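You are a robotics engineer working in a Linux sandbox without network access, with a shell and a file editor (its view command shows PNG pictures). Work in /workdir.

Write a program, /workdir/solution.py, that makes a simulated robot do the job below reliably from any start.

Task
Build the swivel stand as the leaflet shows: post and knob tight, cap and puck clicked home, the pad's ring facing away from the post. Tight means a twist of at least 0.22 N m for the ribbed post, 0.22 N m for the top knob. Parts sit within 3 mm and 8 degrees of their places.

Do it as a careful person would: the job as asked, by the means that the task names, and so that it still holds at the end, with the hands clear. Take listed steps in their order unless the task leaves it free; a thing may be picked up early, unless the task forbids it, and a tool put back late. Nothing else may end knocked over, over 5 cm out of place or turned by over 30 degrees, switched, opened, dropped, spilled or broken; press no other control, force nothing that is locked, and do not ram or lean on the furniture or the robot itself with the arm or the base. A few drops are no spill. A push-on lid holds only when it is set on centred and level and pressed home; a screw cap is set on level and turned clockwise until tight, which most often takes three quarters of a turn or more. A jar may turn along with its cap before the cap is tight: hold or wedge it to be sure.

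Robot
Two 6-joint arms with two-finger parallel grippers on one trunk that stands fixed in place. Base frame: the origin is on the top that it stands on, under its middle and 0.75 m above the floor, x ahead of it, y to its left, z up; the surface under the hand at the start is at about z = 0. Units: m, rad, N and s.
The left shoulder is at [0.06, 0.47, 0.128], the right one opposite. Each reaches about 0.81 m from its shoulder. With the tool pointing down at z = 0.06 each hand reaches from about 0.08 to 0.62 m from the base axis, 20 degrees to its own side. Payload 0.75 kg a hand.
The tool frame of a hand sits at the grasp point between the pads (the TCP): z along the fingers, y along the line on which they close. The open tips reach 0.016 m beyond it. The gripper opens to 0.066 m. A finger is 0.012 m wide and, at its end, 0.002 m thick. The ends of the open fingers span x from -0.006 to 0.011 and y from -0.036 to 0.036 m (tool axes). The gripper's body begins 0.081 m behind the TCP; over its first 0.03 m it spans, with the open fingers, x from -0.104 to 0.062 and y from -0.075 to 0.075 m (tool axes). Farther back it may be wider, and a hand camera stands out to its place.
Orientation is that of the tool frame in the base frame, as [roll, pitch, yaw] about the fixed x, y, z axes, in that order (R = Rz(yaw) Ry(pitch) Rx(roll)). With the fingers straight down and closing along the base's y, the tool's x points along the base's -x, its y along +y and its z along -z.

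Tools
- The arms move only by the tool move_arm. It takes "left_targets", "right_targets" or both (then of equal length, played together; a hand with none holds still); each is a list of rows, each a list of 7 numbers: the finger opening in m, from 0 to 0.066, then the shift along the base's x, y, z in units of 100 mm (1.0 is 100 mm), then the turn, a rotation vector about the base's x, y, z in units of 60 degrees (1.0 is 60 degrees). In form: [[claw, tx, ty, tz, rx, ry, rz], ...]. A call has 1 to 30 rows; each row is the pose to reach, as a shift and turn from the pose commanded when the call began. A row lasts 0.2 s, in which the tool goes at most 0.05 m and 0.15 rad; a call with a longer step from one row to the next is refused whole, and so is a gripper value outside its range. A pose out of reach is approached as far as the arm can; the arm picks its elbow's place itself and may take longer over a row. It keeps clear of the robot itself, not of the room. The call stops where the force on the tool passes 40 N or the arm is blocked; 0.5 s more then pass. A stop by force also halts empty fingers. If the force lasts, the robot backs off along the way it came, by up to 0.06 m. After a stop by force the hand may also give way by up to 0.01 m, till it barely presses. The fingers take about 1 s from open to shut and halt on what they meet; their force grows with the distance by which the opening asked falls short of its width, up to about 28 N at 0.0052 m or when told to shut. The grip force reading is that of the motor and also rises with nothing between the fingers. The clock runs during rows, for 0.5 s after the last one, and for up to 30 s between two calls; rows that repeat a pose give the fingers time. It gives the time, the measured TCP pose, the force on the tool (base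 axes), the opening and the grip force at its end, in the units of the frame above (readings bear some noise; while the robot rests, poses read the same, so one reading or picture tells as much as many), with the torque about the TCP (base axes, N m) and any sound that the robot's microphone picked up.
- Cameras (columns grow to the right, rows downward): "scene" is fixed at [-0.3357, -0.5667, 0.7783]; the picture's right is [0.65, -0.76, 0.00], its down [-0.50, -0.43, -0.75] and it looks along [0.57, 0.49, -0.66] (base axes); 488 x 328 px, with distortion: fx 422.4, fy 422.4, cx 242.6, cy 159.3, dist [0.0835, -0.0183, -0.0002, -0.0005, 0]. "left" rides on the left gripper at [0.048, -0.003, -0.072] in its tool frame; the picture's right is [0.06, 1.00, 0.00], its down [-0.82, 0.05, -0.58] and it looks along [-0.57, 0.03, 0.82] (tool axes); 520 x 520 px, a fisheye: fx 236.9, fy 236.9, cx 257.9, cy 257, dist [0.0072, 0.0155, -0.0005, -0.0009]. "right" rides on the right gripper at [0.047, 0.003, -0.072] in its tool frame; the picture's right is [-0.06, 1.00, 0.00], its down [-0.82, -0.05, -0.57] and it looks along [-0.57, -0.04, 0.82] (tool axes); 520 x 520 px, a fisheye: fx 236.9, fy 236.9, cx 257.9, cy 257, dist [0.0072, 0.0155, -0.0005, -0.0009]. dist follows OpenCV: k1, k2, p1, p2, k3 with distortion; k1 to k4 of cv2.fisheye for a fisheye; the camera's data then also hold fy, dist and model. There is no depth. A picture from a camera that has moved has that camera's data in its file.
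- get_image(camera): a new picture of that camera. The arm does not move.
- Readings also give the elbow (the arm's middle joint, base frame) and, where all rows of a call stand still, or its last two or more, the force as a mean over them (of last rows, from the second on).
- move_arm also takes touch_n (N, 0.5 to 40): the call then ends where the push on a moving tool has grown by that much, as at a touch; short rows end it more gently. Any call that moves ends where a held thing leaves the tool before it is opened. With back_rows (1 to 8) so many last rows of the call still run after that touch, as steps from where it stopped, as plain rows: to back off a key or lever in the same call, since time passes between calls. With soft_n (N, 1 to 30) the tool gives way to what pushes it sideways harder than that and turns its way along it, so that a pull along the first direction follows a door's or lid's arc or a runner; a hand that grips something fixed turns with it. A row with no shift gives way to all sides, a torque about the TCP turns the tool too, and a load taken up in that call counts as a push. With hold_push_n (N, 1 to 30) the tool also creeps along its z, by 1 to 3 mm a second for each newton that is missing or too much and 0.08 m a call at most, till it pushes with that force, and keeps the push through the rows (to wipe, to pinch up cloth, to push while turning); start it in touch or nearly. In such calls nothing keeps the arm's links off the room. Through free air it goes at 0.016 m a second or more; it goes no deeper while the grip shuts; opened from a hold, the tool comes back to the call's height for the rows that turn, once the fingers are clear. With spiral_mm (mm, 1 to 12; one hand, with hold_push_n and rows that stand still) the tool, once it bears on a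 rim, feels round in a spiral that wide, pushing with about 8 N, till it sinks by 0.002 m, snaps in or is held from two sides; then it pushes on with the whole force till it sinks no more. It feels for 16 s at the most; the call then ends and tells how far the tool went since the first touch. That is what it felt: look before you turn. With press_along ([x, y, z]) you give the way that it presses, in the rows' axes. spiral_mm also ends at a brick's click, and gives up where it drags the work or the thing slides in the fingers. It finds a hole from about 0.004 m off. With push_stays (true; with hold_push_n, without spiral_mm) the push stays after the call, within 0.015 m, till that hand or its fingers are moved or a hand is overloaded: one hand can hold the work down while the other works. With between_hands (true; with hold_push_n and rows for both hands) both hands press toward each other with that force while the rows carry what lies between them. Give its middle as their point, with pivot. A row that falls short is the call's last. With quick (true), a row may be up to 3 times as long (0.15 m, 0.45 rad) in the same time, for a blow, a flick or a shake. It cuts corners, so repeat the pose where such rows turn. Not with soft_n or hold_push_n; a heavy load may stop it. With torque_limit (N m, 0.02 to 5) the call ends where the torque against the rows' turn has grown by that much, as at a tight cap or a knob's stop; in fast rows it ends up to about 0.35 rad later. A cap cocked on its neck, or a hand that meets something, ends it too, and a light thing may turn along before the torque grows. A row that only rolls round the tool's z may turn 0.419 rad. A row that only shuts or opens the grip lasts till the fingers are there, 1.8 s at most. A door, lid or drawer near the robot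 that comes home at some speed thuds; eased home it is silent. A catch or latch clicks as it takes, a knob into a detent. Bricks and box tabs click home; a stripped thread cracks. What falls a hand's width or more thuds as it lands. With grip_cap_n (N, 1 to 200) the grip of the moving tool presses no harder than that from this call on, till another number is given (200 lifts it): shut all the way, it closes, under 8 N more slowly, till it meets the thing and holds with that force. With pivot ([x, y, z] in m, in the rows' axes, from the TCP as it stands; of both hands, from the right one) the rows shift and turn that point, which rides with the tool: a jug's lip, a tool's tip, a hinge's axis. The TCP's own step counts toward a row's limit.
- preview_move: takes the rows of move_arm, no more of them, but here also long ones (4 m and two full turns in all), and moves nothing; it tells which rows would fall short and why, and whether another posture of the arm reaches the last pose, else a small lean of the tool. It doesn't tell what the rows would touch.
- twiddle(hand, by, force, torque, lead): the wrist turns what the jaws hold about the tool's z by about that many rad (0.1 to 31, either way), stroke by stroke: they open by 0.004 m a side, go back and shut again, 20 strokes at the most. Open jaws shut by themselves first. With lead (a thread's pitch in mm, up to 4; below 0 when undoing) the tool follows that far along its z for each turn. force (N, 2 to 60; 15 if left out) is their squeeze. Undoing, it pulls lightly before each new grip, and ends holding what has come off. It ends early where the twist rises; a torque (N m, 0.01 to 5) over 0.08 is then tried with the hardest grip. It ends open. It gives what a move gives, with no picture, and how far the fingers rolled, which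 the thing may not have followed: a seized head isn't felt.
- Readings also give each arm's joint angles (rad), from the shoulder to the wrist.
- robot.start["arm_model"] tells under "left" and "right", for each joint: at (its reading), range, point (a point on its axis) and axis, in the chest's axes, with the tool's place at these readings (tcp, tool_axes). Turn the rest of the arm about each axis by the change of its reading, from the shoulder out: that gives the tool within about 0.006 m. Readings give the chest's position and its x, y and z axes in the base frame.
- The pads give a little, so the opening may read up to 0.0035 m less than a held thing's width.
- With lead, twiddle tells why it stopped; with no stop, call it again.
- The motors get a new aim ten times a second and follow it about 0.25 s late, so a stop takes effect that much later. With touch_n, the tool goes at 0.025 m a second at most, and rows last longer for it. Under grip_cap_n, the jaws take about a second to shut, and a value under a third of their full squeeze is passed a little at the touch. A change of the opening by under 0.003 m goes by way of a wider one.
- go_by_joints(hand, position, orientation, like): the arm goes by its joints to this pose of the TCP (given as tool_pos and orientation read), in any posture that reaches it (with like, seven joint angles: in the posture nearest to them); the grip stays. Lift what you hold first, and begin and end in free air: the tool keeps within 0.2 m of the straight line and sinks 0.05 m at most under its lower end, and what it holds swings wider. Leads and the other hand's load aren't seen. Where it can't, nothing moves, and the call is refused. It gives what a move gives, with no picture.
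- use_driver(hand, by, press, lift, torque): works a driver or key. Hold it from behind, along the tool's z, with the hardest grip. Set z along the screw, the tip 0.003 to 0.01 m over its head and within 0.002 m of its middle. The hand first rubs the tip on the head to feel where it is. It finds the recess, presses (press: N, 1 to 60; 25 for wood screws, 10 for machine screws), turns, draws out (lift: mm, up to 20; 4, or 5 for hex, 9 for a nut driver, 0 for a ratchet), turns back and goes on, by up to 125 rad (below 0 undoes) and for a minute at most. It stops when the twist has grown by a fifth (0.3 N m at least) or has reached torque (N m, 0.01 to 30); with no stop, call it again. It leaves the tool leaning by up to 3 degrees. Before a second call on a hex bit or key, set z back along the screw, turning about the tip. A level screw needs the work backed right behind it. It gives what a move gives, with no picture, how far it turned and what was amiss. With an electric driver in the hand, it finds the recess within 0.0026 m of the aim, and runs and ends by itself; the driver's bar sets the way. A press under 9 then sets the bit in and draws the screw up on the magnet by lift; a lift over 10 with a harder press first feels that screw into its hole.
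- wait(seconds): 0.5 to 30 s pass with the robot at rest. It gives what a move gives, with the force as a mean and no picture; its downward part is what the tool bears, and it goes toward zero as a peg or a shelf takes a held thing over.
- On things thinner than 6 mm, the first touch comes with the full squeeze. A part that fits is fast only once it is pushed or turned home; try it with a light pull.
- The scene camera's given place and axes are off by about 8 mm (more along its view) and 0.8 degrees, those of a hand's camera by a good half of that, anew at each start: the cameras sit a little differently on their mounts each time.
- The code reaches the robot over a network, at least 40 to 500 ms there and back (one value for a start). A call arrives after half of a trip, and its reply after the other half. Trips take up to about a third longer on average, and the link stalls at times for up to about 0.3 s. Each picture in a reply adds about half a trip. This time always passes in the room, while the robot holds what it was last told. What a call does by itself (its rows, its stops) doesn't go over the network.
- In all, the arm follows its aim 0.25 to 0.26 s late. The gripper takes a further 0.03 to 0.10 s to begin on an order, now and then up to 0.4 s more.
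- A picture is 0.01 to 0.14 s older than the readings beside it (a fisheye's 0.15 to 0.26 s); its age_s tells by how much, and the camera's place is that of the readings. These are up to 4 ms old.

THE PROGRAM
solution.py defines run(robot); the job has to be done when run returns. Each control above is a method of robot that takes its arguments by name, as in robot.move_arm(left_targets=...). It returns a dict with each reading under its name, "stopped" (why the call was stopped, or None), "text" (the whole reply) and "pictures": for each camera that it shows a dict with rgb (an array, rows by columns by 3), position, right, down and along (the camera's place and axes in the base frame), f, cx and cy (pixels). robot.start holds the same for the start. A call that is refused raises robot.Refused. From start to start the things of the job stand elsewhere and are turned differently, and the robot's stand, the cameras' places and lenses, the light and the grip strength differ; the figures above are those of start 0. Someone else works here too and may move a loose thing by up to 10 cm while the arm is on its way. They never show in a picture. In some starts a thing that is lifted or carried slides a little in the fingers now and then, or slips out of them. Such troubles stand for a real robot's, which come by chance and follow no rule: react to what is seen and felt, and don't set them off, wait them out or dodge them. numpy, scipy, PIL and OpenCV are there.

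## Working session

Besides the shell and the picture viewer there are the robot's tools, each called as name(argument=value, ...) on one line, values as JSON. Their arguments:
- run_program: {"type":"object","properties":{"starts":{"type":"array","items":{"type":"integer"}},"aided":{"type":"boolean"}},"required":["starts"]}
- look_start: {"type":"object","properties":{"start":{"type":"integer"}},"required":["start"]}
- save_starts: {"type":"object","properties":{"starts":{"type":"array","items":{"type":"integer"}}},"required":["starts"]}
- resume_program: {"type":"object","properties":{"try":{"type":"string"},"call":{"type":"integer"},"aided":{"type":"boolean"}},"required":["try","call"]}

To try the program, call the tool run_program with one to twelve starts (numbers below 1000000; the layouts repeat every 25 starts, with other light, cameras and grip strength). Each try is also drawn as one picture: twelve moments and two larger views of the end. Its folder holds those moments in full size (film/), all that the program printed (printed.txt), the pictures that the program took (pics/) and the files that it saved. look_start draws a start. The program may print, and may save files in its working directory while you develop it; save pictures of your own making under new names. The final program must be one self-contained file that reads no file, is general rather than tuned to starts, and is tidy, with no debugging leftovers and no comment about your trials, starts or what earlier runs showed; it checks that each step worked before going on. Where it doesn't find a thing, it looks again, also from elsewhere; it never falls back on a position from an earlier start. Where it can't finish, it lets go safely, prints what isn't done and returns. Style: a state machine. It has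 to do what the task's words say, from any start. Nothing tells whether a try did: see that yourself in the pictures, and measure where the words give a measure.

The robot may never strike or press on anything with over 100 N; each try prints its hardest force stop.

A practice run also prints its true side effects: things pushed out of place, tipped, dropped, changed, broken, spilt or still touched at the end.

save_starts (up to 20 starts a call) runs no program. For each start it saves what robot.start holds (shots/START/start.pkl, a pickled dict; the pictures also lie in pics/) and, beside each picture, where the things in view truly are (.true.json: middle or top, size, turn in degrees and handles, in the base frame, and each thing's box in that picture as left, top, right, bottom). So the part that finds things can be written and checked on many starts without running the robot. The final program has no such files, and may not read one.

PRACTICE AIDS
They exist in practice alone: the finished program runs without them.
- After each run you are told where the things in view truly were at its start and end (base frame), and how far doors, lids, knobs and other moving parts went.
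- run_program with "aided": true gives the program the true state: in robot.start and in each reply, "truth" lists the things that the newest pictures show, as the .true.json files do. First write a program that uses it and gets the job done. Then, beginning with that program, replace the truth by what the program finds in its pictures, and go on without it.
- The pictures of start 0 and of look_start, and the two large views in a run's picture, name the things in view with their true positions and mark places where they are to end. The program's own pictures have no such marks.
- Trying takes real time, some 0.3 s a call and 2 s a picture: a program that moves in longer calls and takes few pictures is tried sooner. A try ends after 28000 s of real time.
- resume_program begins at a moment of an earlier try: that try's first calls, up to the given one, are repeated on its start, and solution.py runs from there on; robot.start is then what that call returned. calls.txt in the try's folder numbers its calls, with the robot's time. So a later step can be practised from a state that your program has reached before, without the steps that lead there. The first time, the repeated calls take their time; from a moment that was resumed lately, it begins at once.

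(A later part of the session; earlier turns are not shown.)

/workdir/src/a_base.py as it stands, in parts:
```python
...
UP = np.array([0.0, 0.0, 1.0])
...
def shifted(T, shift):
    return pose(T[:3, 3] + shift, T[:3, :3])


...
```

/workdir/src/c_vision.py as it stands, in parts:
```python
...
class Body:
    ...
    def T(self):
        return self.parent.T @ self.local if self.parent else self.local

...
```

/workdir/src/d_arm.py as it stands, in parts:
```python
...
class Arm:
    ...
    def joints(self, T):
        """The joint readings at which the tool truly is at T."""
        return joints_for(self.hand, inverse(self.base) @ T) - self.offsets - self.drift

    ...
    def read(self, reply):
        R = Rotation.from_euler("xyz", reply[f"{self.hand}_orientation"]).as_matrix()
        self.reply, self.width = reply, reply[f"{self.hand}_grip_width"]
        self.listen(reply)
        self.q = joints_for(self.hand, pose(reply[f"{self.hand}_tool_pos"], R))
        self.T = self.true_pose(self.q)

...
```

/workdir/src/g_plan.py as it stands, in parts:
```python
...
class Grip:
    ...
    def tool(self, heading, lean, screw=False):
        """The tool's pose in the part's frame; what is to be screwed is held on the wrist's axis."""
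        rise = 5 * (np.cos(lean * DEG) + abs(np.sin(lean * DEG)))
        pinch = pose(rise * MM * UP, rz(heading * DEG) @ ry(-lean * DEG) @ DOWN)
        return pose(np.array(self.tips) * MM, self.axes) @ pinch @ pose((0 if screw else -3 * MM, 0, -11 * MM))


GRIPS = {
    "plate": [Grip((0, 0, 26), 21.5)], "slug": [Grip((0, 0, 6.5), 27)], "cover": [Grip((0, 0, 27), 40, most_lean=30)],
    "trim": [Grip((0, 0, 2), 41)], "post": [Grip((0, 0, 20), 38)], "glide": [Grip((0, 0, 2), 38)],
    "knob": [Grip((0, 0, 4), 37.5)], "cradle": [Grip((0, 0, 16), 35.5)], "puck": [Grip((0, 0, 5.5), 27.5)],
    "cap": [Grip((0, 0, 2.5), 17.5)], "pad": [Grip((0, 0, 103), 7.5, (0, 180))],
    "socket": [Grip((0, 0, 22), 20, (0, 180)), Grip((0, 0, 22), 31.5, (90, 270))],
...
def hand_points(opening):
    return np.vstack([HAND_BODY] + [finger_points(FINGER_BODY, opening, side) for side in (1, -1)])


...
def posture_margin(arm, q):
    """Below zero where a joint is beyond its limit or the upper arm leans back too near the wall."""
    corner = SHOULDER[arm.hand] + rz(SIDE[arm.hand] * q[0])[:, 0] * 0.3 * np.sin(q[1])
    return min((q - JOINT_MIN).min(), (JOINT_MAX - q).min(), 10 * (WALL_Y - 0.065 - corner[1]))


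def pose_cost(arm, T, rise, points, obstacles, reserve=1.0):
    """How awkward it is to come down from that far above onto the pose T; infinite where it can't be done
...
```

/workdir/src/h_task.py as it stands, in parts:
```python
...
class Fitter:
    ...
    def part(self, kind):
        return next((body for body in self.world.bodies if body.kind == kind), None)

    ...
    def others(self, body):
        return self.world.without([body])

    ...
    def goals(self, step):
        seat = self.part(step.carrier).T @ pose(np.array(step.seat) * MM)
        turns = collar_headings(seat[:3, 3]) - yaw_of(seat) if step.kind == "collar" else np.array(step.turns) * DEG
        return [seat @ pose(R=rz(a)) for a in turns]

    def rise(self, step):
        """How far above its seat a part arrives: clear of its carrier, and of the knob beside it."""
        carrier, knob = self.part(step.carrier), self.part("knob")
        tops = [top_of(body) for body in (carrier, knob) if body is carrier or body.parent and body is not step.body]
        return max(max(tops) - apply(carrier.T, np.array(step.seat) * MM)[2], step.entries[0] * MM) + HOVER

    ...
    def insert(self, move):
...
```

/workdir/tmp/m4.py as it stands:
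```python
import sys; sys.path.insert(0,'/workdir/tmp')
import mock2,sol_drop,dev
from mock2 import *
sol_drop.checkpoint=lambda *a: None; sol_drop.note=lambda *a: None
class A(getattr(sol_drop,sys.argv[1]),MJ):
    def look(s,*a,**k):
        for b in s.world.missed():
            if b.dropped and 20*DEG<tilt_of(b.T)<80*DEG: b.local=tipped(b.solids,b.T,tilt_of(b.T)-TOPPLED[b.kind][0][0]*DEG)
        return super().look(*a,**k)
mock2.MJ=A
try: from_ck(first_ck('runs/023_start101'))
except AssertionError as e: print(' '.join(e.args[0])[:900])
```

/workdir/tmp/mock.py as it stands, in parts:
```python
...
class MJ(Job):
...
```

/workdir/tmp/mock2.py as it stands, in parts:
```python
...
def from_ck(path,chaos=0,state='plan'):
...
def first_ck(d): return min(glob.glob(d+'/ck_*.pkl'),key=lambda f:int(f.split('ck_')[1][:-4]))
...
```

```bash
cd /workdir && cat src/e_world.py; cat src/d_arm.py
```

```text
# ---------------------------------------------------------------- what is known of the scene

TABLE_LOW, TABLE_HIGH = np.array([-0.05, -0.60]), np.array([0.71, 0.61])
DRIFT = np.array([1.0, 1.2, 1.2, 2.5, 2.5, 2.5]) * 1e-3
ARM_PRIOR = np.r_[0.012, 0.012, 0.012, 0.045, 0.03, 0.035, DRIFT, [6 * MM] * 3, 0.004, 0.004, 0]
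PINCH = np.array([3.0, 0, 11]) * MM
# How a part may have moved in the fingers between two looks, in the tool's axes.
SLIP = np.array([0.6 * MM, 0.15 * MM, 0.6 * MM, 0.3 * DEG, 1.5 * DEG, 0.3 * DEG])
SEEN = 0.4
SCENERY = ("leaflet", "holder")
FIXTURES = ((np.zeros(2), 0.06), (SHOULDER["left"][:2], 0.112), (SHOULDER["right"][:2], 0.112))


def spread(sideways, yaw=0.0, height=0.0, tilt=0.0):
    """Standard deviations of a pose, from mm and degrees."""
    return np.r_[np.array([sideways, sideways, height]) * MM, np.array([tilt, tilt, yaw]) * DEG]


def covariance(node, sigma):
    """Of a node's unknowns. A body's spread is given in its parent's axes, a held one's about the finger tips."""
    axes = np.eye(len(sigma))
    if isinstance(node, Body):
        axes = adjoint(inverse(node.local) @ pose(PINCH if isinstance(node.parent, Arm) else node.local[:3, 3]))
    return axes @ np.diag(sigma ** 2) @ axes.T


def strayed(body):
    """Poses on its parent to which a body may have moved a short way, and the spread about each."""
    if isinstance(body.parent, Arm):
        slips = [(0, 0, a) for a in (0, 10, -10, 20, -20)] + [(4, 0, 0), (-4, 0, 0), (0, 4, 0), (0, -4, 0)]
        moves = [pose(PINCH + np.array([x, 0, z]) * MM, ry(a * DEG)) @ pose(-PINCH) for x, z, a in slips]
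        return [move @ body.local for move in moves], 4 * SLIP
    if not body.parent:
        shifts = itertools.product((-8 * MM, 0, 8 * MM), (-8 * MM, 0, 8 * MM), [0])
        return [shifted(body.local, shift) for shift in shifts], spread(5, 8)
    if body.kind == "collar":
        return [body.local @ pose(R=rz(a * DEG)) for a in range(0, 360, 10)], spread(0.7, 6, 1, 1)
    if body.kind in ("pad", "link"):
        lean = rx if body.kind == "pad" else ry
        return [body.local @ pose(R=lean(a * DEG)) for a in (0, 3, -3, 7, -7)], spread(0.7, 2, 2, 2)
    return [], None


def on_free_table(points):
    inside = ((points[..., :2] > TABLE_LOW) & (points[..., :2] < TABLE_HIGH)).all(-1)
    return inside & np.all([norm(points[..., :2] - middle) > radius for middle, radius in FIXTURES], axis=0)


def ground(camera, rays, height):
    """Where rays of the camera meet a level plane."""
    rays = rays @ camera[:3, :3].T
    return camera[:3, 3] + rays * ((height - camera[2, 3]) / np.minimum(rays[..., 2:], -0.05))


def small_blobs(photo):
    """Rays to the middles of the small things that stand free on the table, and their likely heights."""
    count, labels, stats, middles = cv2.connectedComponentsWithStats((photo.clutter > 0.5).astype(np.uint8))
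    cut = np.bincount(labels[cv2.erode(photo.free, np.ones((5, 5), np.uint8)) == 0], minlength=count) > 0
    camera, rays = photo.camera, photo.lens.rays(middles)
    places = ground(camera, rays, 7 * MM)
    distance = norm(places - camera[:3, 3])
    size = stats[:, 2:4].max(1) * distance / photo.lens.f
    dark = np.bincount(labels.ravel(), photo.colour[..., 0].ravel()) < 0.85 * stats[:, 4]
    good = (~cut & (size > 0.016) & (size < 0.058) & (stats[:, 4] > 0.4 * stats[:, 2] * stats[:, 3])
            & (distance < 1.8 * camera[2, 3]) & on_free_table(places))
    return rays[good], np.where(dark, 15 * MM, 9 * MM)[good, None]


class World:
    """The bodies, and one Kalman filter over their poses and the arms' errors."""

    def __init__(self, arms):
        self.arms, self.bodies, self.nodes, self.P, self.last_view = arms, [], [], np.zeros((0, 0)), {}
        for arm in arms:
            self.reset(arm, ARM_PRIOR)

    def reset(self, node, sigma):
        if node not in self.nodes:
            node.slot = slice(len(self.P), len(self.P) + len(sigma))
            self.nodes, self.P = self.nodes + [node], np.pad(self.P, (0, len(sigma)))
        self.P[node.slot], self.P[:, node.slot] = 0, 0
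        self.loosen(node, sigma)

    def loosen(self, node, sigma):
        self.P[node.slot, node.slot] += covariance(node, sigma)

    def group(self, body):
        return [other for other in self.bodies if other.rests_on(body)]

    def lumped(self, body):
        """The body and what it carries, as one."""
        solids = [solid.moved(inverse(body.T) @ other.T) for other in self.group(body) for solid in other.solids]
        return Body(body.kind, solids, body.T, dropped=body.dropped)

    def without(self, bodies):
        return [other for other in self.bodies if not any(other.rests_on(body) for body in bodies)]

    def put(self, body, parent, local, sigma):
        body.parent, body.local, body.missed = parent, local, False
        if body not in self.bodies:
            self.bodies.append(body)
        self.reset(body, sigma)

    def missed(self):
        return [body for body in self.bodies if body.missed]

    def dropped(self):
        return [body for body in self.bodies if body.dropped]

    def lose(self, body):
        """The body is to be sought on the table; till it is found, the hands keep clear of where it was."""
        fall = body.T[2, 3] if isinstance(body.parent, Arm) else 0
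        if body.kind in TOPPLED and (body.parent or is_tilted(body.T)):
            body.dropped = True
        self.put(body, None, shifted(body.T, -fall * UP), spread(4, 4))
        body.missed = True

    def effect(self, node, *posture):
        """The twist of a node, about the base's origin, for each of the filter's unknowns."""
        J = self.effect(node.parent) if node.parent else np.zeros((6, len(self.P)))
        J[:, node.slot] = node.effect(*posture)
        return J

    def correct(self, step):
        for node in self.nodes:
            node.correct(step[node.slot])

    def step(self, H, g, gone):
        """One Gauss-Newton step of an update that has already gone some way from the prior."""
        step = -np.linalg.solve(np.eye(len(g)) + self.P @ H, self.P @ g + gone)
        self.correct(step)
        return gone + step

    def calibrate(self, photos):
        """Find the arms' errors roughly, so that blobs seen in several photos fall on the same spots."""
        blobs = [small_blobs(photo) for photo in photos]
        source = np.repeat(np.arange(len(photos)), [len(rays) for rays, _ in blobs])
        gone = np.zeros(len(self.P))
        for scale in np.geomspace(30 * MM, 5 * MM, 24):
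            places, J = [], []
            for photo, (rays, heights) in zip(photos, blobs):
                camera, effect = photo.camera, self.effect(photo.arm, photo.q)
                for place in ground(camera, rays, heights):
                    sight = place - camera[:3, 3]
                    places.append(place[:2])
                    J.append(np.c_[np.eye(2), -sight[:2] / sight[2]] @ np.c_[np.eye(3), -skew(place)] @ effect)
            places, J = np.array(places), np.array(J)
            pairs = (source[:, None] != source) / (1 + (norm(places[:, None] - places) / scale) ** 2) ** 3
            pairs /= np.sqrt(np.outer(1 + pairs.sum(1), 1 + pairs.sum(1))) * (scale / 7) ** 2
            coupling = np.diag(pairs.sum(1)) - pairs
            H = sum(J[:, k].T @ coupling @ J[:, k] for k in (0, 1))
            gone = self.step(H, sum(J[:, k].T @ coupling @ places[:, k] for k in (0, 1)), gone)
        self.P = np.linalg.solve(np.eye(len(H)) + self.P @ H / 16, self.P)

    def forget(self, slot, kept, C):
        """Keep only a share of what is known of some unknowns, whose covariance is C when nothing is."""
        self.P[slot] *= kept
        self.P[:, slot] *= kept
        self.P[slot, slot] += C * (1 - kept ** 2)

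    def wander(self, photo):
        """The part of an arm's error that hangs on its posture is forgotten as the arm moves on."""
        arm = photo.arm
        kept = 0.97 * np.exp(-norm(photo.q - self.last_view.get(arm, np.inf)) / 0.4)
        self.forget(slice(arm.slot.start + 6, arm.slot.start + 12), kept, np.diag(DRIFT ** 2))
        arm.correct(np.r_[np.zeros(6), (kept - 1) * arm.drift, np.zeros(6)])
        self.last_view[arm] = photo.q

    def rattle(self, body, seat, play, kept=0.8):
        """The body may have moved within its play about its seat."""
        self.forget(body.slot, kept, covariance(body, play))
        body.local = nudged(seat, kept * twist_between(seat, body.local))

    def align(self, photos, doubtful):
        """Move everything onto the edges of the bodies not in doubt; gives the way gone, its weight and the views."""
        gone, present = np.zeros(len(self.P)), self.without(self.missed())
        for reach in (8, 4, 2):
            views = {photo: find_edges(photo, present, present, reach) for photo in photos}
            for _ in range(3):
                H, g = self.evidence(views, self.without(doubtful + self.missed()), reach / 2)
                gone = self.step(H, g, gone)
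        return gone, H, views

    def absorb(self, photos, guesses=None, doubted=None):
        """Update everything from photos of one moment; gives the agreement of each body together with what it
        carries. Guesses are further poses to try for bodies that are doubted or don't look as expected."""
        for photo in photos:
            self.wander(photo)
        gone, H, views = self.align(photos, [])
        present = [body for body in self.without(self.missed()) if body.kind not in SCENERY]
        plain = [body for body in present if isinstance(body.parent, Arm)
                 or any(photo.shows_plainly(self.group(body)) for photo in photos)]
        guesses = {body: strayed(body) for body in plain} | (guesses or {})
        suspects = [body for body in present if body in guesses and guesses[body][0]
                    and (body is doubted or agreement(views, self.group(body)) < 0.58)]
        if suspects:
            self.correct(-gone)
            gone = self.align(photos, suspects)[0]
            absent = [body for body in suspects if self.refit(photos, body, *guesses[body]) < 0.3]
            self.correct(-gone)
            gone, H, views = self.align(photos, absent)
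        self.P = np.linalg.solve(np.eye(len(H)) + self.P @ H, self.P)
        self.P = (self.P + self.P.T) / 2
        seen = {body: agreement(views, self.group(body)) for body in present}
        for body in plain:
            body.missed = not body.parent and agreement(views, self.group(body), least=20) < 0.25
        trace_photo(views, seen)  # DEV
        return {body: seen.get(body, 0.0) for body in self.bodies}

    def refit(self, photos, body, starts, sigma):
        """Fit a body and what it carries to the photos from each start, and move it if one of them does clearly
        better than its present pose. Gives the best agreement."""
        group, present, fits = self.group(body), body.local, []
        near = [other for other in self.without(self.missed()) if norm(other.T[:2, 3] - body.T[:2, 3]) < 0.15]
        for start in [present] + starts:
            body.local = start
            prior = self.P[body.slot, body.slot] if start is present else covariance(body, sigma)
            gone = np.zeros(6)
            for reach in (10, 5, 2):
                views = {photo: find_edges(photo, group, near, reach) for photo in photos}
                for _ in range(2):
                    H, g = self.evidence(views, group, reach / 2)
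                    step = -np.linalg.solve(np.eye(6) + prior @ H[body.slot, body.slot], prior @ g[body.slot] + gone)
                    body.correct(step)
                    gone += step
            tipped = norm(twist_between(present, body.local)[3:]) * isinstance(body.parent, Arm)
            fits.append((agreement(views, group, least=0) - 0.4 * tipped, body.local))
        score, best = max(fits, key=lambda fit: fit[0])
        body.local = present
        if 1 - score > 0.8 * (1 - max(SEEN, fits[0][0])):
            return fits[0][0]
        note("      refit", body.kind, fits[0][0], score, twist_between(present, best) * 1e3)  # DEV
        self.put(body, body.parent, best, sigma / 2)
        return score

    def evidence(self, views, bodies, scale):
        H, g = np.zeros_like(self.P), np.zeros(len(self.P))
        for photo, edges in views.items():
            camera, camera_effect = photo.camera, self.effect(photo.arm, photo.q)
            for body in bodies:
                outline, T = edges[body], body.T
                if len(outline.points) > 5:
                    A = adjoint(pose(-T[:3, 3])) @ (self.effect(body) - camera_effect)
                    own_H, own_g = outline.normal_equations(camera, T, scale)
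                    soften = np.linalg.inv(np.eye(6) + own_H @ outline.bias(camera, T, photo.lens.f))
                    H, g = H + A.T @ soften @ own_H @ A, g + A.T @ soften @ own_g
        return H, g


# ---------------------------------------------------------------- arms

SLACK = np.array([4.0, 12.5, 6, 3, 3.5, 6]) * 1e-3
STIFFNESS = np.array([120.0, 210, 190, 25, 50, 20])
SHOULDER_ONLY = np.eye(6)[1]
TOUCH = 8.5
ROW_SHIFT, ROW_TURN, ROW_ROLL, MAX_ROWS = 0.046, 0.138, 0.38, 30


class Setback(Exception):
    """A step did not go as planned; the state machine looks again and tries anew."""


def camera_pose(picture):
    u, _, v = np.linalg.svd(np.stack([picture["right"], picture["down"], picture["along"]], 1))
    return pose(picture["position"], u @ v)


class Arm:
    """One arm: its readings, the errors between them and the truth, and the play that friction causes."""
    kind, parent, anchored, hover, load_width = "arm", None, False, 0.0, 0.0

    def __init__(self, robot, hand, sounds):
        self.robot, self.hand, self.sounds, self.slot = robot, hand, sounds, None
        self.offsets, self.drift, self.base = np.zeros(6), np.zeros(6), np.eye(4)
        self.read(robot.start)
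        picture = robot.start["pictures"][hand]
        self.mount = find_mount(picture, inverse(forward(hand, self.q)) @ camera_pose(picture), self.width)
        self.lens = Lens(picture)
        self.view = free_view(self.lens, self.mount, OPEN, picture["rgb"].shape[:2])
        self.aim, self.opening = self.q.copy(), OPEN
        self.bias, self.slack = np.zeros(6), SLACK.copy()

    # ---- from readings to the truth

    def true_pose(self, q):
        return self.base @ forward(self.hand, q + self.offsets + self.drift)

    def joints(self, T):
        """The joint readings at which the tool truly is at T."""
        return joints_for(self.hand, inverse(self.base) @ T) - self.offsets - self.drift

    def margin(self, T):
        """How far (rad) the tightest joint is from its limit; below zero T is out of reach."""
        q = self.joints(T)
        return min((q - JOINT_MIN).min(), (JOINT_MAX - q).min())

    def effect(self, q=None):
        _, axes, points = joint_axes(self.hand, (self.q if q is None else q) + self.offsets + self.drift)
        joints = adjoint(self.base) @ np.vstack([cross(points, axes).T, axes.T])
        return np.hstack([joints, joints, adjoint(self.base @ pose(SHOULDER[self.hand]))])

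    def correct(self, step):
        shoulder = SHOULDER[self.hand]
        self.offsets, self.drift = self.offsets + step[:6], self.drift + step[6:12]
        self.base = self.base @ pose(shoulder + step[12:15], turn(step[15:])) @ pose(-shoulder)
        self.T = self.true_pose(self.q)

    def listen(self, reply):
        self.sounds.extend(re.findall("snap|pop", str(reply.get("heard"))))

    def read(self, reply):
        R = Rotation.from_euler("xyz", reply[f"{self.hand}_orientation"]).as_matrix()
        self.reply, self.width = reply, reply[f"{self.hand}_grip_width"]
        self.listen(reply)
        self.q = joints_for(self.hand, pose(reply[f"{self.hand}_tool_pos"], R))
        self.T = self.true_pose(self.q)

    def photograph(self):
        reply = self.robot.get_image(camera=self.hand)
        self.listen(reply)
        return Photo(reply["pictures"][self.hand]["rgb"], self)

    # ---- moving

    def timed(self, aims, pace):
        """Rows of joint angles along a polyline of aims, eased at both ends."""
        aims = np.vstack([self.aim, aims])
        poses = [forward(self.hand, aim) for aim in aims]
        steps = np.array([twist_between(a, b) for a, b in zip(poses, poses[1:])])
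        times = np.r_[0, np.cumsum(np.maximum(norm(steps[:, :3]) / ROW_SHIFT, norm(steps[:, 3:]) / ROW_TURN) + 1e-9)]
        speeds = np.ones(1)
        while speeds.sum() * 0.2 * pace < times[-1]:
            ramp = np.arange(len(speeds) + 1)
            speeds = np.minimum(1 + 2 * np.minimum(ramp, ramp[::-1]), 5)
        marks = np.cumsum(speeds) / speeds.sum() * times[-1]
        return list(np.stack([np.interp(marks, times, column) for column in aims.T], 1))

    def play(self, rows):
        for first in range(0, len(rows), MAX_ROWS):
            start, part = forward(self.hand, self.aim), rows[first:first + MAX_ROWS]
            twists = np.array([twist_between(start, forward(self.hand, aim)) for aim in part])
            targets = np.c_[np.full(len(part), self.opening), twists[:, :3] * 10, twists[:, 3:] / (60 * DEG)]
            self.read(self.robot.move_arm(**{f"{self.hand}_targets": targets.tolist()}))
            self.aim = part[-1].copy()
            if self.reply["stopped"] or f"{self.hand} hand out of reach" in self.reply["text"]:
                self.aim, self.anchored = self.q + self.bias, False
                raise Setback(f"the {self.hand} arm {self.reply['stopped'] or 'fell short'}")

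    def follow(self, path, pace=1.0, free=True):
        """Take the joints through the path, each led by its friction. In free air that lead is then learnt
        from where they got to, and taken off again so that they don't creep."""
        start, place, aim, aims = self.q, self.q, self.aim, []
        heading = np.zeros(6)
        for q in path:
            moves = abs(q - place) > (1e-6 if q is path[-1] else 0.003)
            heading = np.where(moves, np.sign(q - place), heading)
            lead = self.bias + heading * self.slack
            if not aims:
                aims.append(np.where(moves, place + lead, aim))
            place, aim = np.where(moves, q, place), np.where(moves, q + lead, aim)
            aims.append(aim)
        self.play(self.timed(aims, pace) + ([aim, aim, aim - heading * self.slack] if free else [aim]))
        if free and self.reply[f"{self.hand}_force"][2] > TOUCH:
            raise Setback(f"the {self.hand} hand rests on something")
        if free:
            surprise, long_way = (place - self.q) * abs(heading), min(1.0, abs(self.q - start).max() / 0.3)
            self.bias += surprise * (0.4 + 0.6 * long_way)
            self.slack = np.clip(self.slack + heading * surprise * 0.4 * (1 - long_way), 0.3 * SLACK, 2.2 * SLACK)

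    def line(self, q, T):
        """Joint angles along the way from the posture q to the pose T: straight but for the even turning of the
        waist and the wrist."""
        goal, even = self.joints(T), np.array([1, 0, 0, 0, 0, 1])
        ends = [self.true_pose(end * (1 - even)) for end in (q, goal)]
        twist, way = twist_between(*ends), goal - q
        count = int(max(norm(twist[:3]) / 0.02, norm(twist[3:]) / 0.1, abs(way[0]) / 0.05, abs(way[5]) / 0.15)) + 1
        return [self.joints(nudged(ends[0], share * twist)) + even * (q + share * way)
                for share in np.arange(1, count + 1) / count]

    def go(self, *poses, pace=1.0, free=True):
        path = [self.q]
        for T in poses:
            path += self.line(path[-1], T)
        self.follow(path[1:], pace, free)

    def trim(self, q, T, point, level, exact=()):
        """The joint steps from q that bring a point of the tool to its place at T. Each joint that moves
        lands a little off, so as few as will do are moved."""
        now = self.true_pose(q)
        here = pose(apply(now, point), now[:3, :3])
        weights = 1 / np.array([0.2 * MM, 0.2 * MM, level, 0.008, 0.008, 0.008])
        J = weights[:, None] * (adjoint(pose(-here[:3, 3])) @ self.effect(q)[:, :6])
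        error = weights * twist_between(here, pose(apply(T, point), T[:3, :3]))
        loaded = np.clip((self.aim - self.q - self.bias) / self.slack, -1, 1)
        rough, choices = np.isin(range(6), exact, invert=True), []
        for used in itertools.product((0, 1), repeat=6):
            if any(used * rough):
                step = np.linalg.lstsq(J * used, error, rcond=1e-9)[0] * used
                scatter = used * rough * norm(J.T) * (0.5e-3 + 0.06 * self.slack * abs(np.sign(step) - loaded))
                choices.append((norm(J @ step - error) ** 2 + norm(scatter) ** 2, step))
        return min(choices, key=lambda choice: choice[0])[1]

    def is_at(self, q, T, point, within, level):
        now = self.true_pose(q)
        error = apply(now, point) - apply(T, point)
        return norm(error[:2]) < within and abs(error[2]) < level and norm(twist_between(now, T)[3:]) < 0.02

    def settle(self, T, point, within, level):
        for _ in range(6):
            if self.is_at(self.q, T, point, within, level):
                return
            self.follow([self.q + self.trim(self.q, T, point, level * 0.2 * MM / within)])

    def swung(self, q, point, height):
        """The posture in which the shoulder alone has brought a point of the tool to that height."""
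        for _ in range(3):
            place = apply(self.true_pose(q), point)
            q = q + SHOULDER_ONLY * (place[2] - height) / norm(place[:2] - SHOULDER[self.hand][:2])
        return q

    def approach(self, T, point, height):
        """Go straight to that height above T, on the arc along which the shoulder swings down to it."""
        self.go(self.true_pose(self.swung(self.joints(T), point, apply(T, point)[2] + height)), pace=0.4)

    def swing_down(self, point, height):
        """Lower by one joint, so that the way is the same however friction delays it."""
        self.follow([self.swung(self.q, point, height)], pace=0.15, free=False)

    def swing_on(self, point, height):
        """Carry on a swing down; as the joint is already led by its friction, the way is exact."""
        aim = self.aim + self.swung(self.q, point, height) - self.q
        self.play(self.timed([aim], 0.15) + [aim])

    def swing_to(self, point, height):
        for _ in range(3):
            if abs(apply(self.T, point)[2] - height) > 1.2 * MM:
                self.follow([self.swung(self.q, point, height)], pace=0.15)

    def swing_up(self, point, height):
        for _ in range(5):
            if apply(self.T, point)[2] < height:
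                self.follow([self.swung(self.q, point, height + 3 * MM)], pace=0.3)

    def line_up(self, T, point, within):
        """Trim the other joints until a swing of the shoulder will bring the point to its place at T."""
        level = apply(T, point)[2]
        for attempt in range(8):
            self.swing_up(point, level + 2 * MM)
            q = self.swung(self.q, point, level)
            if self.is_at(q, T, point, within * (1 + attempt / 6), MM):
                return
            step = self.trim(q, T, point, 0.2 * MM, exact=[1]) * (1 - SHOULDER_ONLY)
            sink = apply(self.T, point)[2] - apply(self.true_pose(self.q + step), point)[2]
            if abs(sink) > 8 * MM or abs(step).max() > 0.05:
                self.approach(T, point, 7 * MM)
            else:
                self.swing_up(point, level + MM + sink)
                self.follow([self.q + step])

    def press(self, force):
        """Push straight down on what the hand rests on, with about that force and no other load."""
        roll = self.aim[5]
        aim = self.q + self.bias - jacobian(self.hand, self.q + self.offsets)[2] * force / STIFFNESS
        self.play(self.timed([np.r_[aim[:5], roll if force else aim[5]]], 0.3))

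    def sink(self, depth):
        """Go down by that much, or until a touch."""
        rows = [[self.opening, 0, 0, -10 * way, 0, 0, 0] for way in np.linspace(0, depth, MAX_ROWS)]
        self.read(self.robot.move_arm(**{f"{self.hand}_targets": rows}, touch_n=TOUCH))
        self.aim = self.q + self.bias

    @property
    def roll(self):
        """The wrist's angle, clockwise from above."""
        return SIDE[self.hand] * self.aim[5]

    def roll_to(self, angle, pace=1.0):
        """Turn the wrist alone; gives the torque (N m) that then holds it back."""
        count = int(abs(angle - self.roll) / (ROW_ROLL * pace)) + 1
        self.play(np.linspace(self.aim, np.r_[self.aim[:5], SIDE[self.hand] * angle], count + 1)[1:])
        return self.reply[f"{self.hand}_torque"][2]

    def open_to(self, opening):
        self.opening = float(np.clip(opening, 0, OPEN))
        self.play([self.aim] * 2)

    def anchor(self):
        """Command the present pose outright, so that the aim is known exactly."""
        T = forward(self.hand, self.aim)
        self.read(self.robot.go_by_joints(hand=self.hand, position=T[:3, 3].tolist(),
                                          orientation=Rotation.from_matrix(T[:3, :3]).as_euler("xyz").tolist(),
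                                          like=np.insert(self.aim, 2, 0).tolist()))
        self.anchored = True
```

```bash
cd /workdir && export OPENBLAS_NUM_THREADS=1; cat tmp/mock.py; timeout 300 python tmp/m4.py Slips
```

```text
import sys; sys.path.insert(0,'/workdir')
import dev, json, collections
from dev import *
REF=pickle.load(open('/workdir/runs/014_start5/ck_37.pkl','rb'))
def layout(s):
    T=[]; src=[json.load(open(f))['things'] for f in glob.glob(f'/workdir/shots/{s}/pics/*.true.json')]
    if os.path.exists(f'/workdir/shots/{s}/full.json'): src=[json.load(open(f'/workdir/shots/{s}/full.json'))]
    for things in src:
        for t in things:
            if not any(u['name']==t['name'] and norm(np.array(u['centre'])-t['centre'])<.01 for u in T): T.append(t)
    return T
class Mock:
    class Refused(Exception): pass
    def __init__(s,st,chaos):
        s.r0=pickle.load(open(f'/workdir/shots/{st}/start.pkl','rb')); s.T={h:readpose(s.r0,h) for h in HANDS}; s.w={h:OPEN for h in HANDS}; s.n=0; s.clock=0; s.truth=None; s.turned=collections.Counter(); s.job=None; s.q={}; s.tq=0.1
        s.start=s.reply(); s.start['pictures']=s.r0['pictures']; s.rng=np.random.default_rng(st+100*chaos); s.chaos=chaos; s.photos=0
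    def reply(s,stopped=None):
        r=dict(stopped=stopped,text='a click',clock=s.clock,heard='')
        for h in HANDS:
            a=joints_for(h,s.T[h]); s.q[h]=np.clip(s.q.get(h,a),a-SLACK,a+SLACK); T=forward(h,s.q[h])
            r.update({h+'_tool_pos':T[:3,3],h+'_orientation':Rotation.from_matrix(T[:3,:3]).as_euler('xyz'),h+'_grip_width':s.w[h],h+'_force':[0,0,0],h+'_torque':[0,0,s.tq]})
        return r
    def go_by_joints(s,hand,position,orientation,like):
        s.n+=1; s.T[hand]=pose(position,Rotation.from_euler('xyz',orientation).as_matrix()); return s.reply()
    def move_arm(s,**kw):
        s.n+=1; (k,rows),=[x for x in kw.items() if 'targets' in x[0]]; h=k[:-8]; T0=s.T[h]; assert 0<len(rows)<=30; stop=None
        for i,w in enumerate(np.array(rows)):
            T=nudged(T0,np.r_[w[1:4]/10,w[4:]*60*DEG]); d=twist_between(s.T[h],T); roll=d[3:]@T[:3,2]
            assert norm(d[:3])<=.05 and (norm(d[3:])<=.15 or norm(d[3:])<min(.419,abs(roll)+.002)),d
            assert joint_margin(h,T)>-0.12,(h,joints_for(h,T))
            s.T[h]=T; m=s.job.move; a=joints_for(h,T); s.q[h]=np.clip(s.q[h],a-SLACK,a+SLACK)
            s.w[h]=w[0] if w[0] or not m else m.grip.width*MM
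            if not w[0] and m and m.step and m.step.fixing=='screws' and norm(d[:3])<1e-4: s.turned[m.body.kind]+=roll; s.tq=.1 if s.turned[m.body.kind]<20 else .6
            if s.chaos and s.rng.uniform()<0.002: stop='stopped by chaos'; break
        s.clock+=.2*len(rows)+.8
        return s.reply(stop)
dev.find_mount=lambda p,given,o: given
Arm.press=lambda s,f: s.play(s.timed([np.r_[(s.q+s.bias)[:5],s.aim[5]]],.3))
dev.checkpoint=lambda *a: None
class MJ(Job):
    def look(s,*arms,**k):
        arm=arms[0]; R=arm.robot; R.photos+=len(arms); R.n+=len(arms)
        for b in s.world.missed():
            if R.rng.uniform()<.5: b.missed=False
        if R.chaos and R.rng.uniform()<0.03 and not s.part("plate").parent:
            roots=[b for b in s.world.bodies if not b.parent and b.kind in GRIPS]; b=s.part('plate') if R.rng.uniform()<.5 and not s.part('plate').parent else roots[R.rng.integers(len(roots))]; old=b.local
            for _ in range(20):
                b.local=shifted(old,rz(R.rng.uniform(0,7))[:,0]*R.rng.uniform(.03,.1))
                if clearance(apply(b.T,surface_points(b.solids)),s.others(b))>.01 and clearance(apply(arm.T,hand_points(arm.width)),s.world.group(b))>.005: s.log.append(f'<{b.kind} moved>'); break
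                b.local=old
        return {b:0.8 for b in s.world.bodies}
    def inspect(s):
        b=s.world.dropped()[0]; t=tilt_of(b.T); b.local=tipped(b.solids,b.T,t-np.pi/2) if t>1.7 else b.T if t>1 else standing(b.T); b.dropped=False; s.photograph=lambda a: None
        for a in s.arms: s.park(s.mate(a)); s.side_photos(a,b,3*cross(b.T[:3,2],UP))
        return s.plan
    def locate(s,bodies,*a):
        bodies[0].missed=False; return True
    def click(s):
        s.sounds.append('snap'); return super().click()
    def check(s):
        if s.move.step.frail: s.sounds.append('pop')
        return super().check()
    def watch(s,a,place,*r):
        ok=super().watch(a,place,*r); v=apply(a.T,a.mount[:3,3])-place
        if not ok: s.log.append('(blind)')
        elif os.environ.get('V'): s.log.append(f'({norm(v)*100:.0f},{np.arctan2(v[1],v[0])/DEG:.0f},{np.arcsin(unit(v)[2])/DEG:.0f},o{np.arccos(-unit(v)@(a.T@a.mount)[:3,2])/DEG:.0f})')
        return ok
    def old_bring(s,m):
        super().bring(m); a=m.eyes[-1]; v=apply(a.T,a.mount[:3,3])-(s.part(m.step.carrier).T@m.seat)[:3,3]-m.step.entries[-1]*MM*UP
        if len(m.eyes)<2: s.log.append('(blind)')
        elif os.environ.get('V'): s.log.append(f'({norm(v)*100:.0f},{np.arctan2(v[1],v[0])/DEG:.0f},{np.arcsin(unit(v)[2])/DEG:.0f},r{a.q[5]:.1f})')
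    def take(s):
        m=s.move; s.log.append(f"{m.body.kind}{'' if m.step else '>'}:{m.arm.hand[0]}{round(180-tilt_of(m.origin@m.tool)/DEG) or ''}"); return super().take()
def trial(st,chaos=0):
    R=Mock(st,chaos); ROBOT[:]=[R]; J=R.job=MJ(R); J.log=[]; W=J.world; T=layout(st)
    dev.note=lambda *a: J.log.append('!'+str(a[1])[:45]) if a[0]=='SETBACK' else None
    dev.print=lambda *a: J.log.append(' '.join(map(str,a)))
    for b in truth_bodies(T):
        if b.kind=='pad': h=Body('holder',SHAPES['holder'],None); W.put(h,None,standing(b.T),spread(1)); W.put(b,h,pose(7*MM*UP),spread(1))
        else: W.put(b,None,b.T,spread(1))
    lf=[t for t in T if 'leaflet' in t['name']]; L=REF.part('leaflet').T
    if lf: L=pose(np.r_[lf[0]['centre'][:2],0],rz((lf[0]['yaw']+96)*DEG))@pose((-.601,.001,0))@L
    W.put(Body('leaflet',SHAPES['leaflet'],None),None,L,spread(1))
    for k in (collections.Counter(sum(KIT,()))-collections.Counter(b.kind for b in W.bodies)).elements():
        J.log.append('?'+k); b=Body(k,SHAPES[k],None)
        if k=='holder': W.put(b,None,REF.part('holder').T,spread(1)); W.put(Body('pad',SHAPES['pad'],None),b,pose(7*MM*UP),spread(1)); continue
        while True:
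            b.local=shifted(REF.part(k).T,np.r_[R.rng.normal(0,.05,2),0])
            if clearance(apply(b.T,surface_points(b.solids)),W.bodies)>.03: break
        W.put(b,None,b.local,spread(1))
    t=time.time(); J.work(J.plan)
    print(st,f'cpu {time.time()-t:.0f} sim {R.clock:.0f} calls {R.n} ph {R.photos}',J.site[:2],' '.join(J.log),flush=True)
if __name__=='__main__':
    for st in eval(sys.argv[1]): trial(st,int((sys.argv+[0])[2]))
101 cpu 16 sim 497 [ 0.26 -0.02] puck>:l plate>:l slug:l !EMULATED carry slug slug:l40 slug:l slug:l slug:l cover:l trim:l post:l !EMULATED carry post post:l !EMULATED entry post socket>:r socket>:r !the post can't be gripped where it seems to b UNDONE post
```

```bash
cd /workdir && export OPENBLAS_NUM_THREADS=1; cat > tmp/m5.py <<'EOF'
import sys; sys.path.insert(0,'/workdir/tmp')
import mock2,sol_drop,dev
from mock2 import *
sol_drop.checkpoint=lambda *a: None; sol_drop.note=lambda *a: None
class A(sol_drop.Slips,MJ):
    def plan_aside(s,b):
        if b.kind=='post':
            print(b.T,b.parent and b.parent.kind, s.part('plate').T)
            g=GRIPS['post'][0]
            for a in s.arms:
                print([round(pose_cost(a,b.T@g.tool(h,0,True),.04,hand_points(g.opening),s.others(b)),2) for h in g.headings])
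                print([round(posture_margin(a,a.joints(shifted(b.T@g.tool(h,0,True),.04*UP))),2) for h in g.headings])
                print([round(pose_cost(a,shifted(s.goals(s.step)[0]@g.tool(h,0,True),.003*UP),s.rise(s.step),hand_points(.046),s.others(b)),2) for h in g.headings])
            sys.exit()
        return super().plan_aside(b)
mock2.MJ=A
from_ck(first_ck('runs/023_start101'))
EOF
python tmp/m5.py
```

```text
[[ 1.   -0.    0.    0.51]
 [ 0.    1.    0.   -0.11]
 [ 0.    0.    1.    0.  ]
 [ 0.    0.    0.    1.  ]] plate [[ 0.97  0.26  0.    0.26]
 [-0.26  0.97  0.   -0.02]
 [ 0.    0.    1.    0.  ]
 [ 0.    0.    0.    1.  ]]
[inf, inf, inf, inf, inf, inf, inf, inf, inf, inf, inf, inf, inf, inf, inf, inf, inf, inf, inf, inf, inf, inf, inf, inf]
[np.float64(-0.22), np.float64(-0.22), np.float64(-0.22), np.float64(-0.22), np.float64(-0.22), np.float64(-0.22), np.float64(-0.22), np.float64(-0.22), np.float64(-0.22), np.float64(-0.22), np.float64(-0.22), np.float64(-0.22), np.float64(-0.22), np.float64(-0.22), np.float64(-0.22), np.float64(-0.22), np.float64(-0.22), np.float64(-0.22), np.float64(-0.22), np.float64(-0.22), np.float64(-0.22), np.float64(-0.22), np.float64(-0.22), np.float64(-0.22)]
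[np.float64(0.22), np.float64(0.29), np.float64(0.35), np.float64(0.42), np.float64(0.48), np.float64(0.55), np.float64(0.62), np.float64(1.17), inf, inf, np.float64(1.76), np.float64(0.64), np.float64(0.57), np.float64(0.51), np.float64(0.44), np.float64(0.38), np.float64(0.31), np.float64(0.25), np.float64(0.18), np.float64(0.12), np.float64(0.05), np.float64(0.03), np.float64(0.09), np.float64(0.16)]
[inf, inf, inf, inf, inf, inf, inf, inf, inf, inf, inf, inf, inf, inf, inf, inf, inf, inf, inf, inf, inf, inf, inf, inf]
[np.float64(0.12), np.float64(0.12), np.float64(0.12), np.float64(0.12), np.float64(0.12), np.float64(0.12), np.float64(0.12), np.float64(0.12), np.float64(0.12), np.float64(0.12), np.float64(0.12), np.float64(0.12), np.float64(0.12), np.float64(0.12), np.float64(-0.05), np.float64(-0.03), np.float64(0.12), np.float64(0.12), np.float64(0.12), np.float64(0.12), np.float64(0.12), np.float64(0.12), np.float64(0.12), np.float64(0.12)]
[np.float64(0.41), np.float64(0.35), np.float64(0.28), np.float64(0.22), np.float64(0.15), np.float64(0.09), np.float64(0.12), np.float64(0.19), np.float64(0.25), np.float64(0.32), np.float64(0.38), np.float64(0.45), np.float64(0.51), np.float64(0.58), np.float64(0.65), np.float64(0.71), np.float64(1.98), inf, inf, np.float64(1.09), np.float64(0.68), np.float64(0.61), np.float64(0.54), np.float64(0.48)]
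```

```bash
cd /workdir && export OPENBLAS_NUM_THREADS=1; cat tmp/ed.py; cat > tmp/e19.py <<'EOF'
import sys; sys.path.insert(0,'/workdir/tmp')
from ed import *
f='/workdir/src/e_world.py'
s=open(f).read()
old='''        body.parent, body.local, body.missed = parent, local, False
'''
new='''        body.parent, body.local, body.missed, body.dropped = parent, local, False, body.dropped and not parent
'''
assert old in s
open(f,'w').write(s.replace(old,new))
EOF
python tmp/e19.py; timeout 300 python tmp/m4.py Slips
```

```text
def sub(path, old, new, count=1):
    path='/workdir/src/'+path if '/' not in path else path
    s=open(path).read(); assert old in s,(path,old); open(path,'w').write(s.replace(old,new,count))
def between(path, a, b, new):
    path='/workdir/src/'+path if '/' not in path else path
    s=open(path).read(); i=s.index(a); j=s.index(b,i) if b else len(s); open(path,'w').write(s[:i]+new+s[j:])
101 cpu 24 sim 1081 [ 0.26 -0.02] puck>:l plate>:l slug:l !EMULATED carry slug slug:l40 slug:l slug:l slug:l cover:l trim:l post:l !EMULATED carry post post:l !EMULATED entry post post:l glide:r !EMULATED entry glide collar:r glide:r knob:r !EMULATED hover knob knob:r cradle:r20 !EMULATED hover cradle link>:r link:r puck:l cap:r socket:r cap:r pad:r cap:r30 ok
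```

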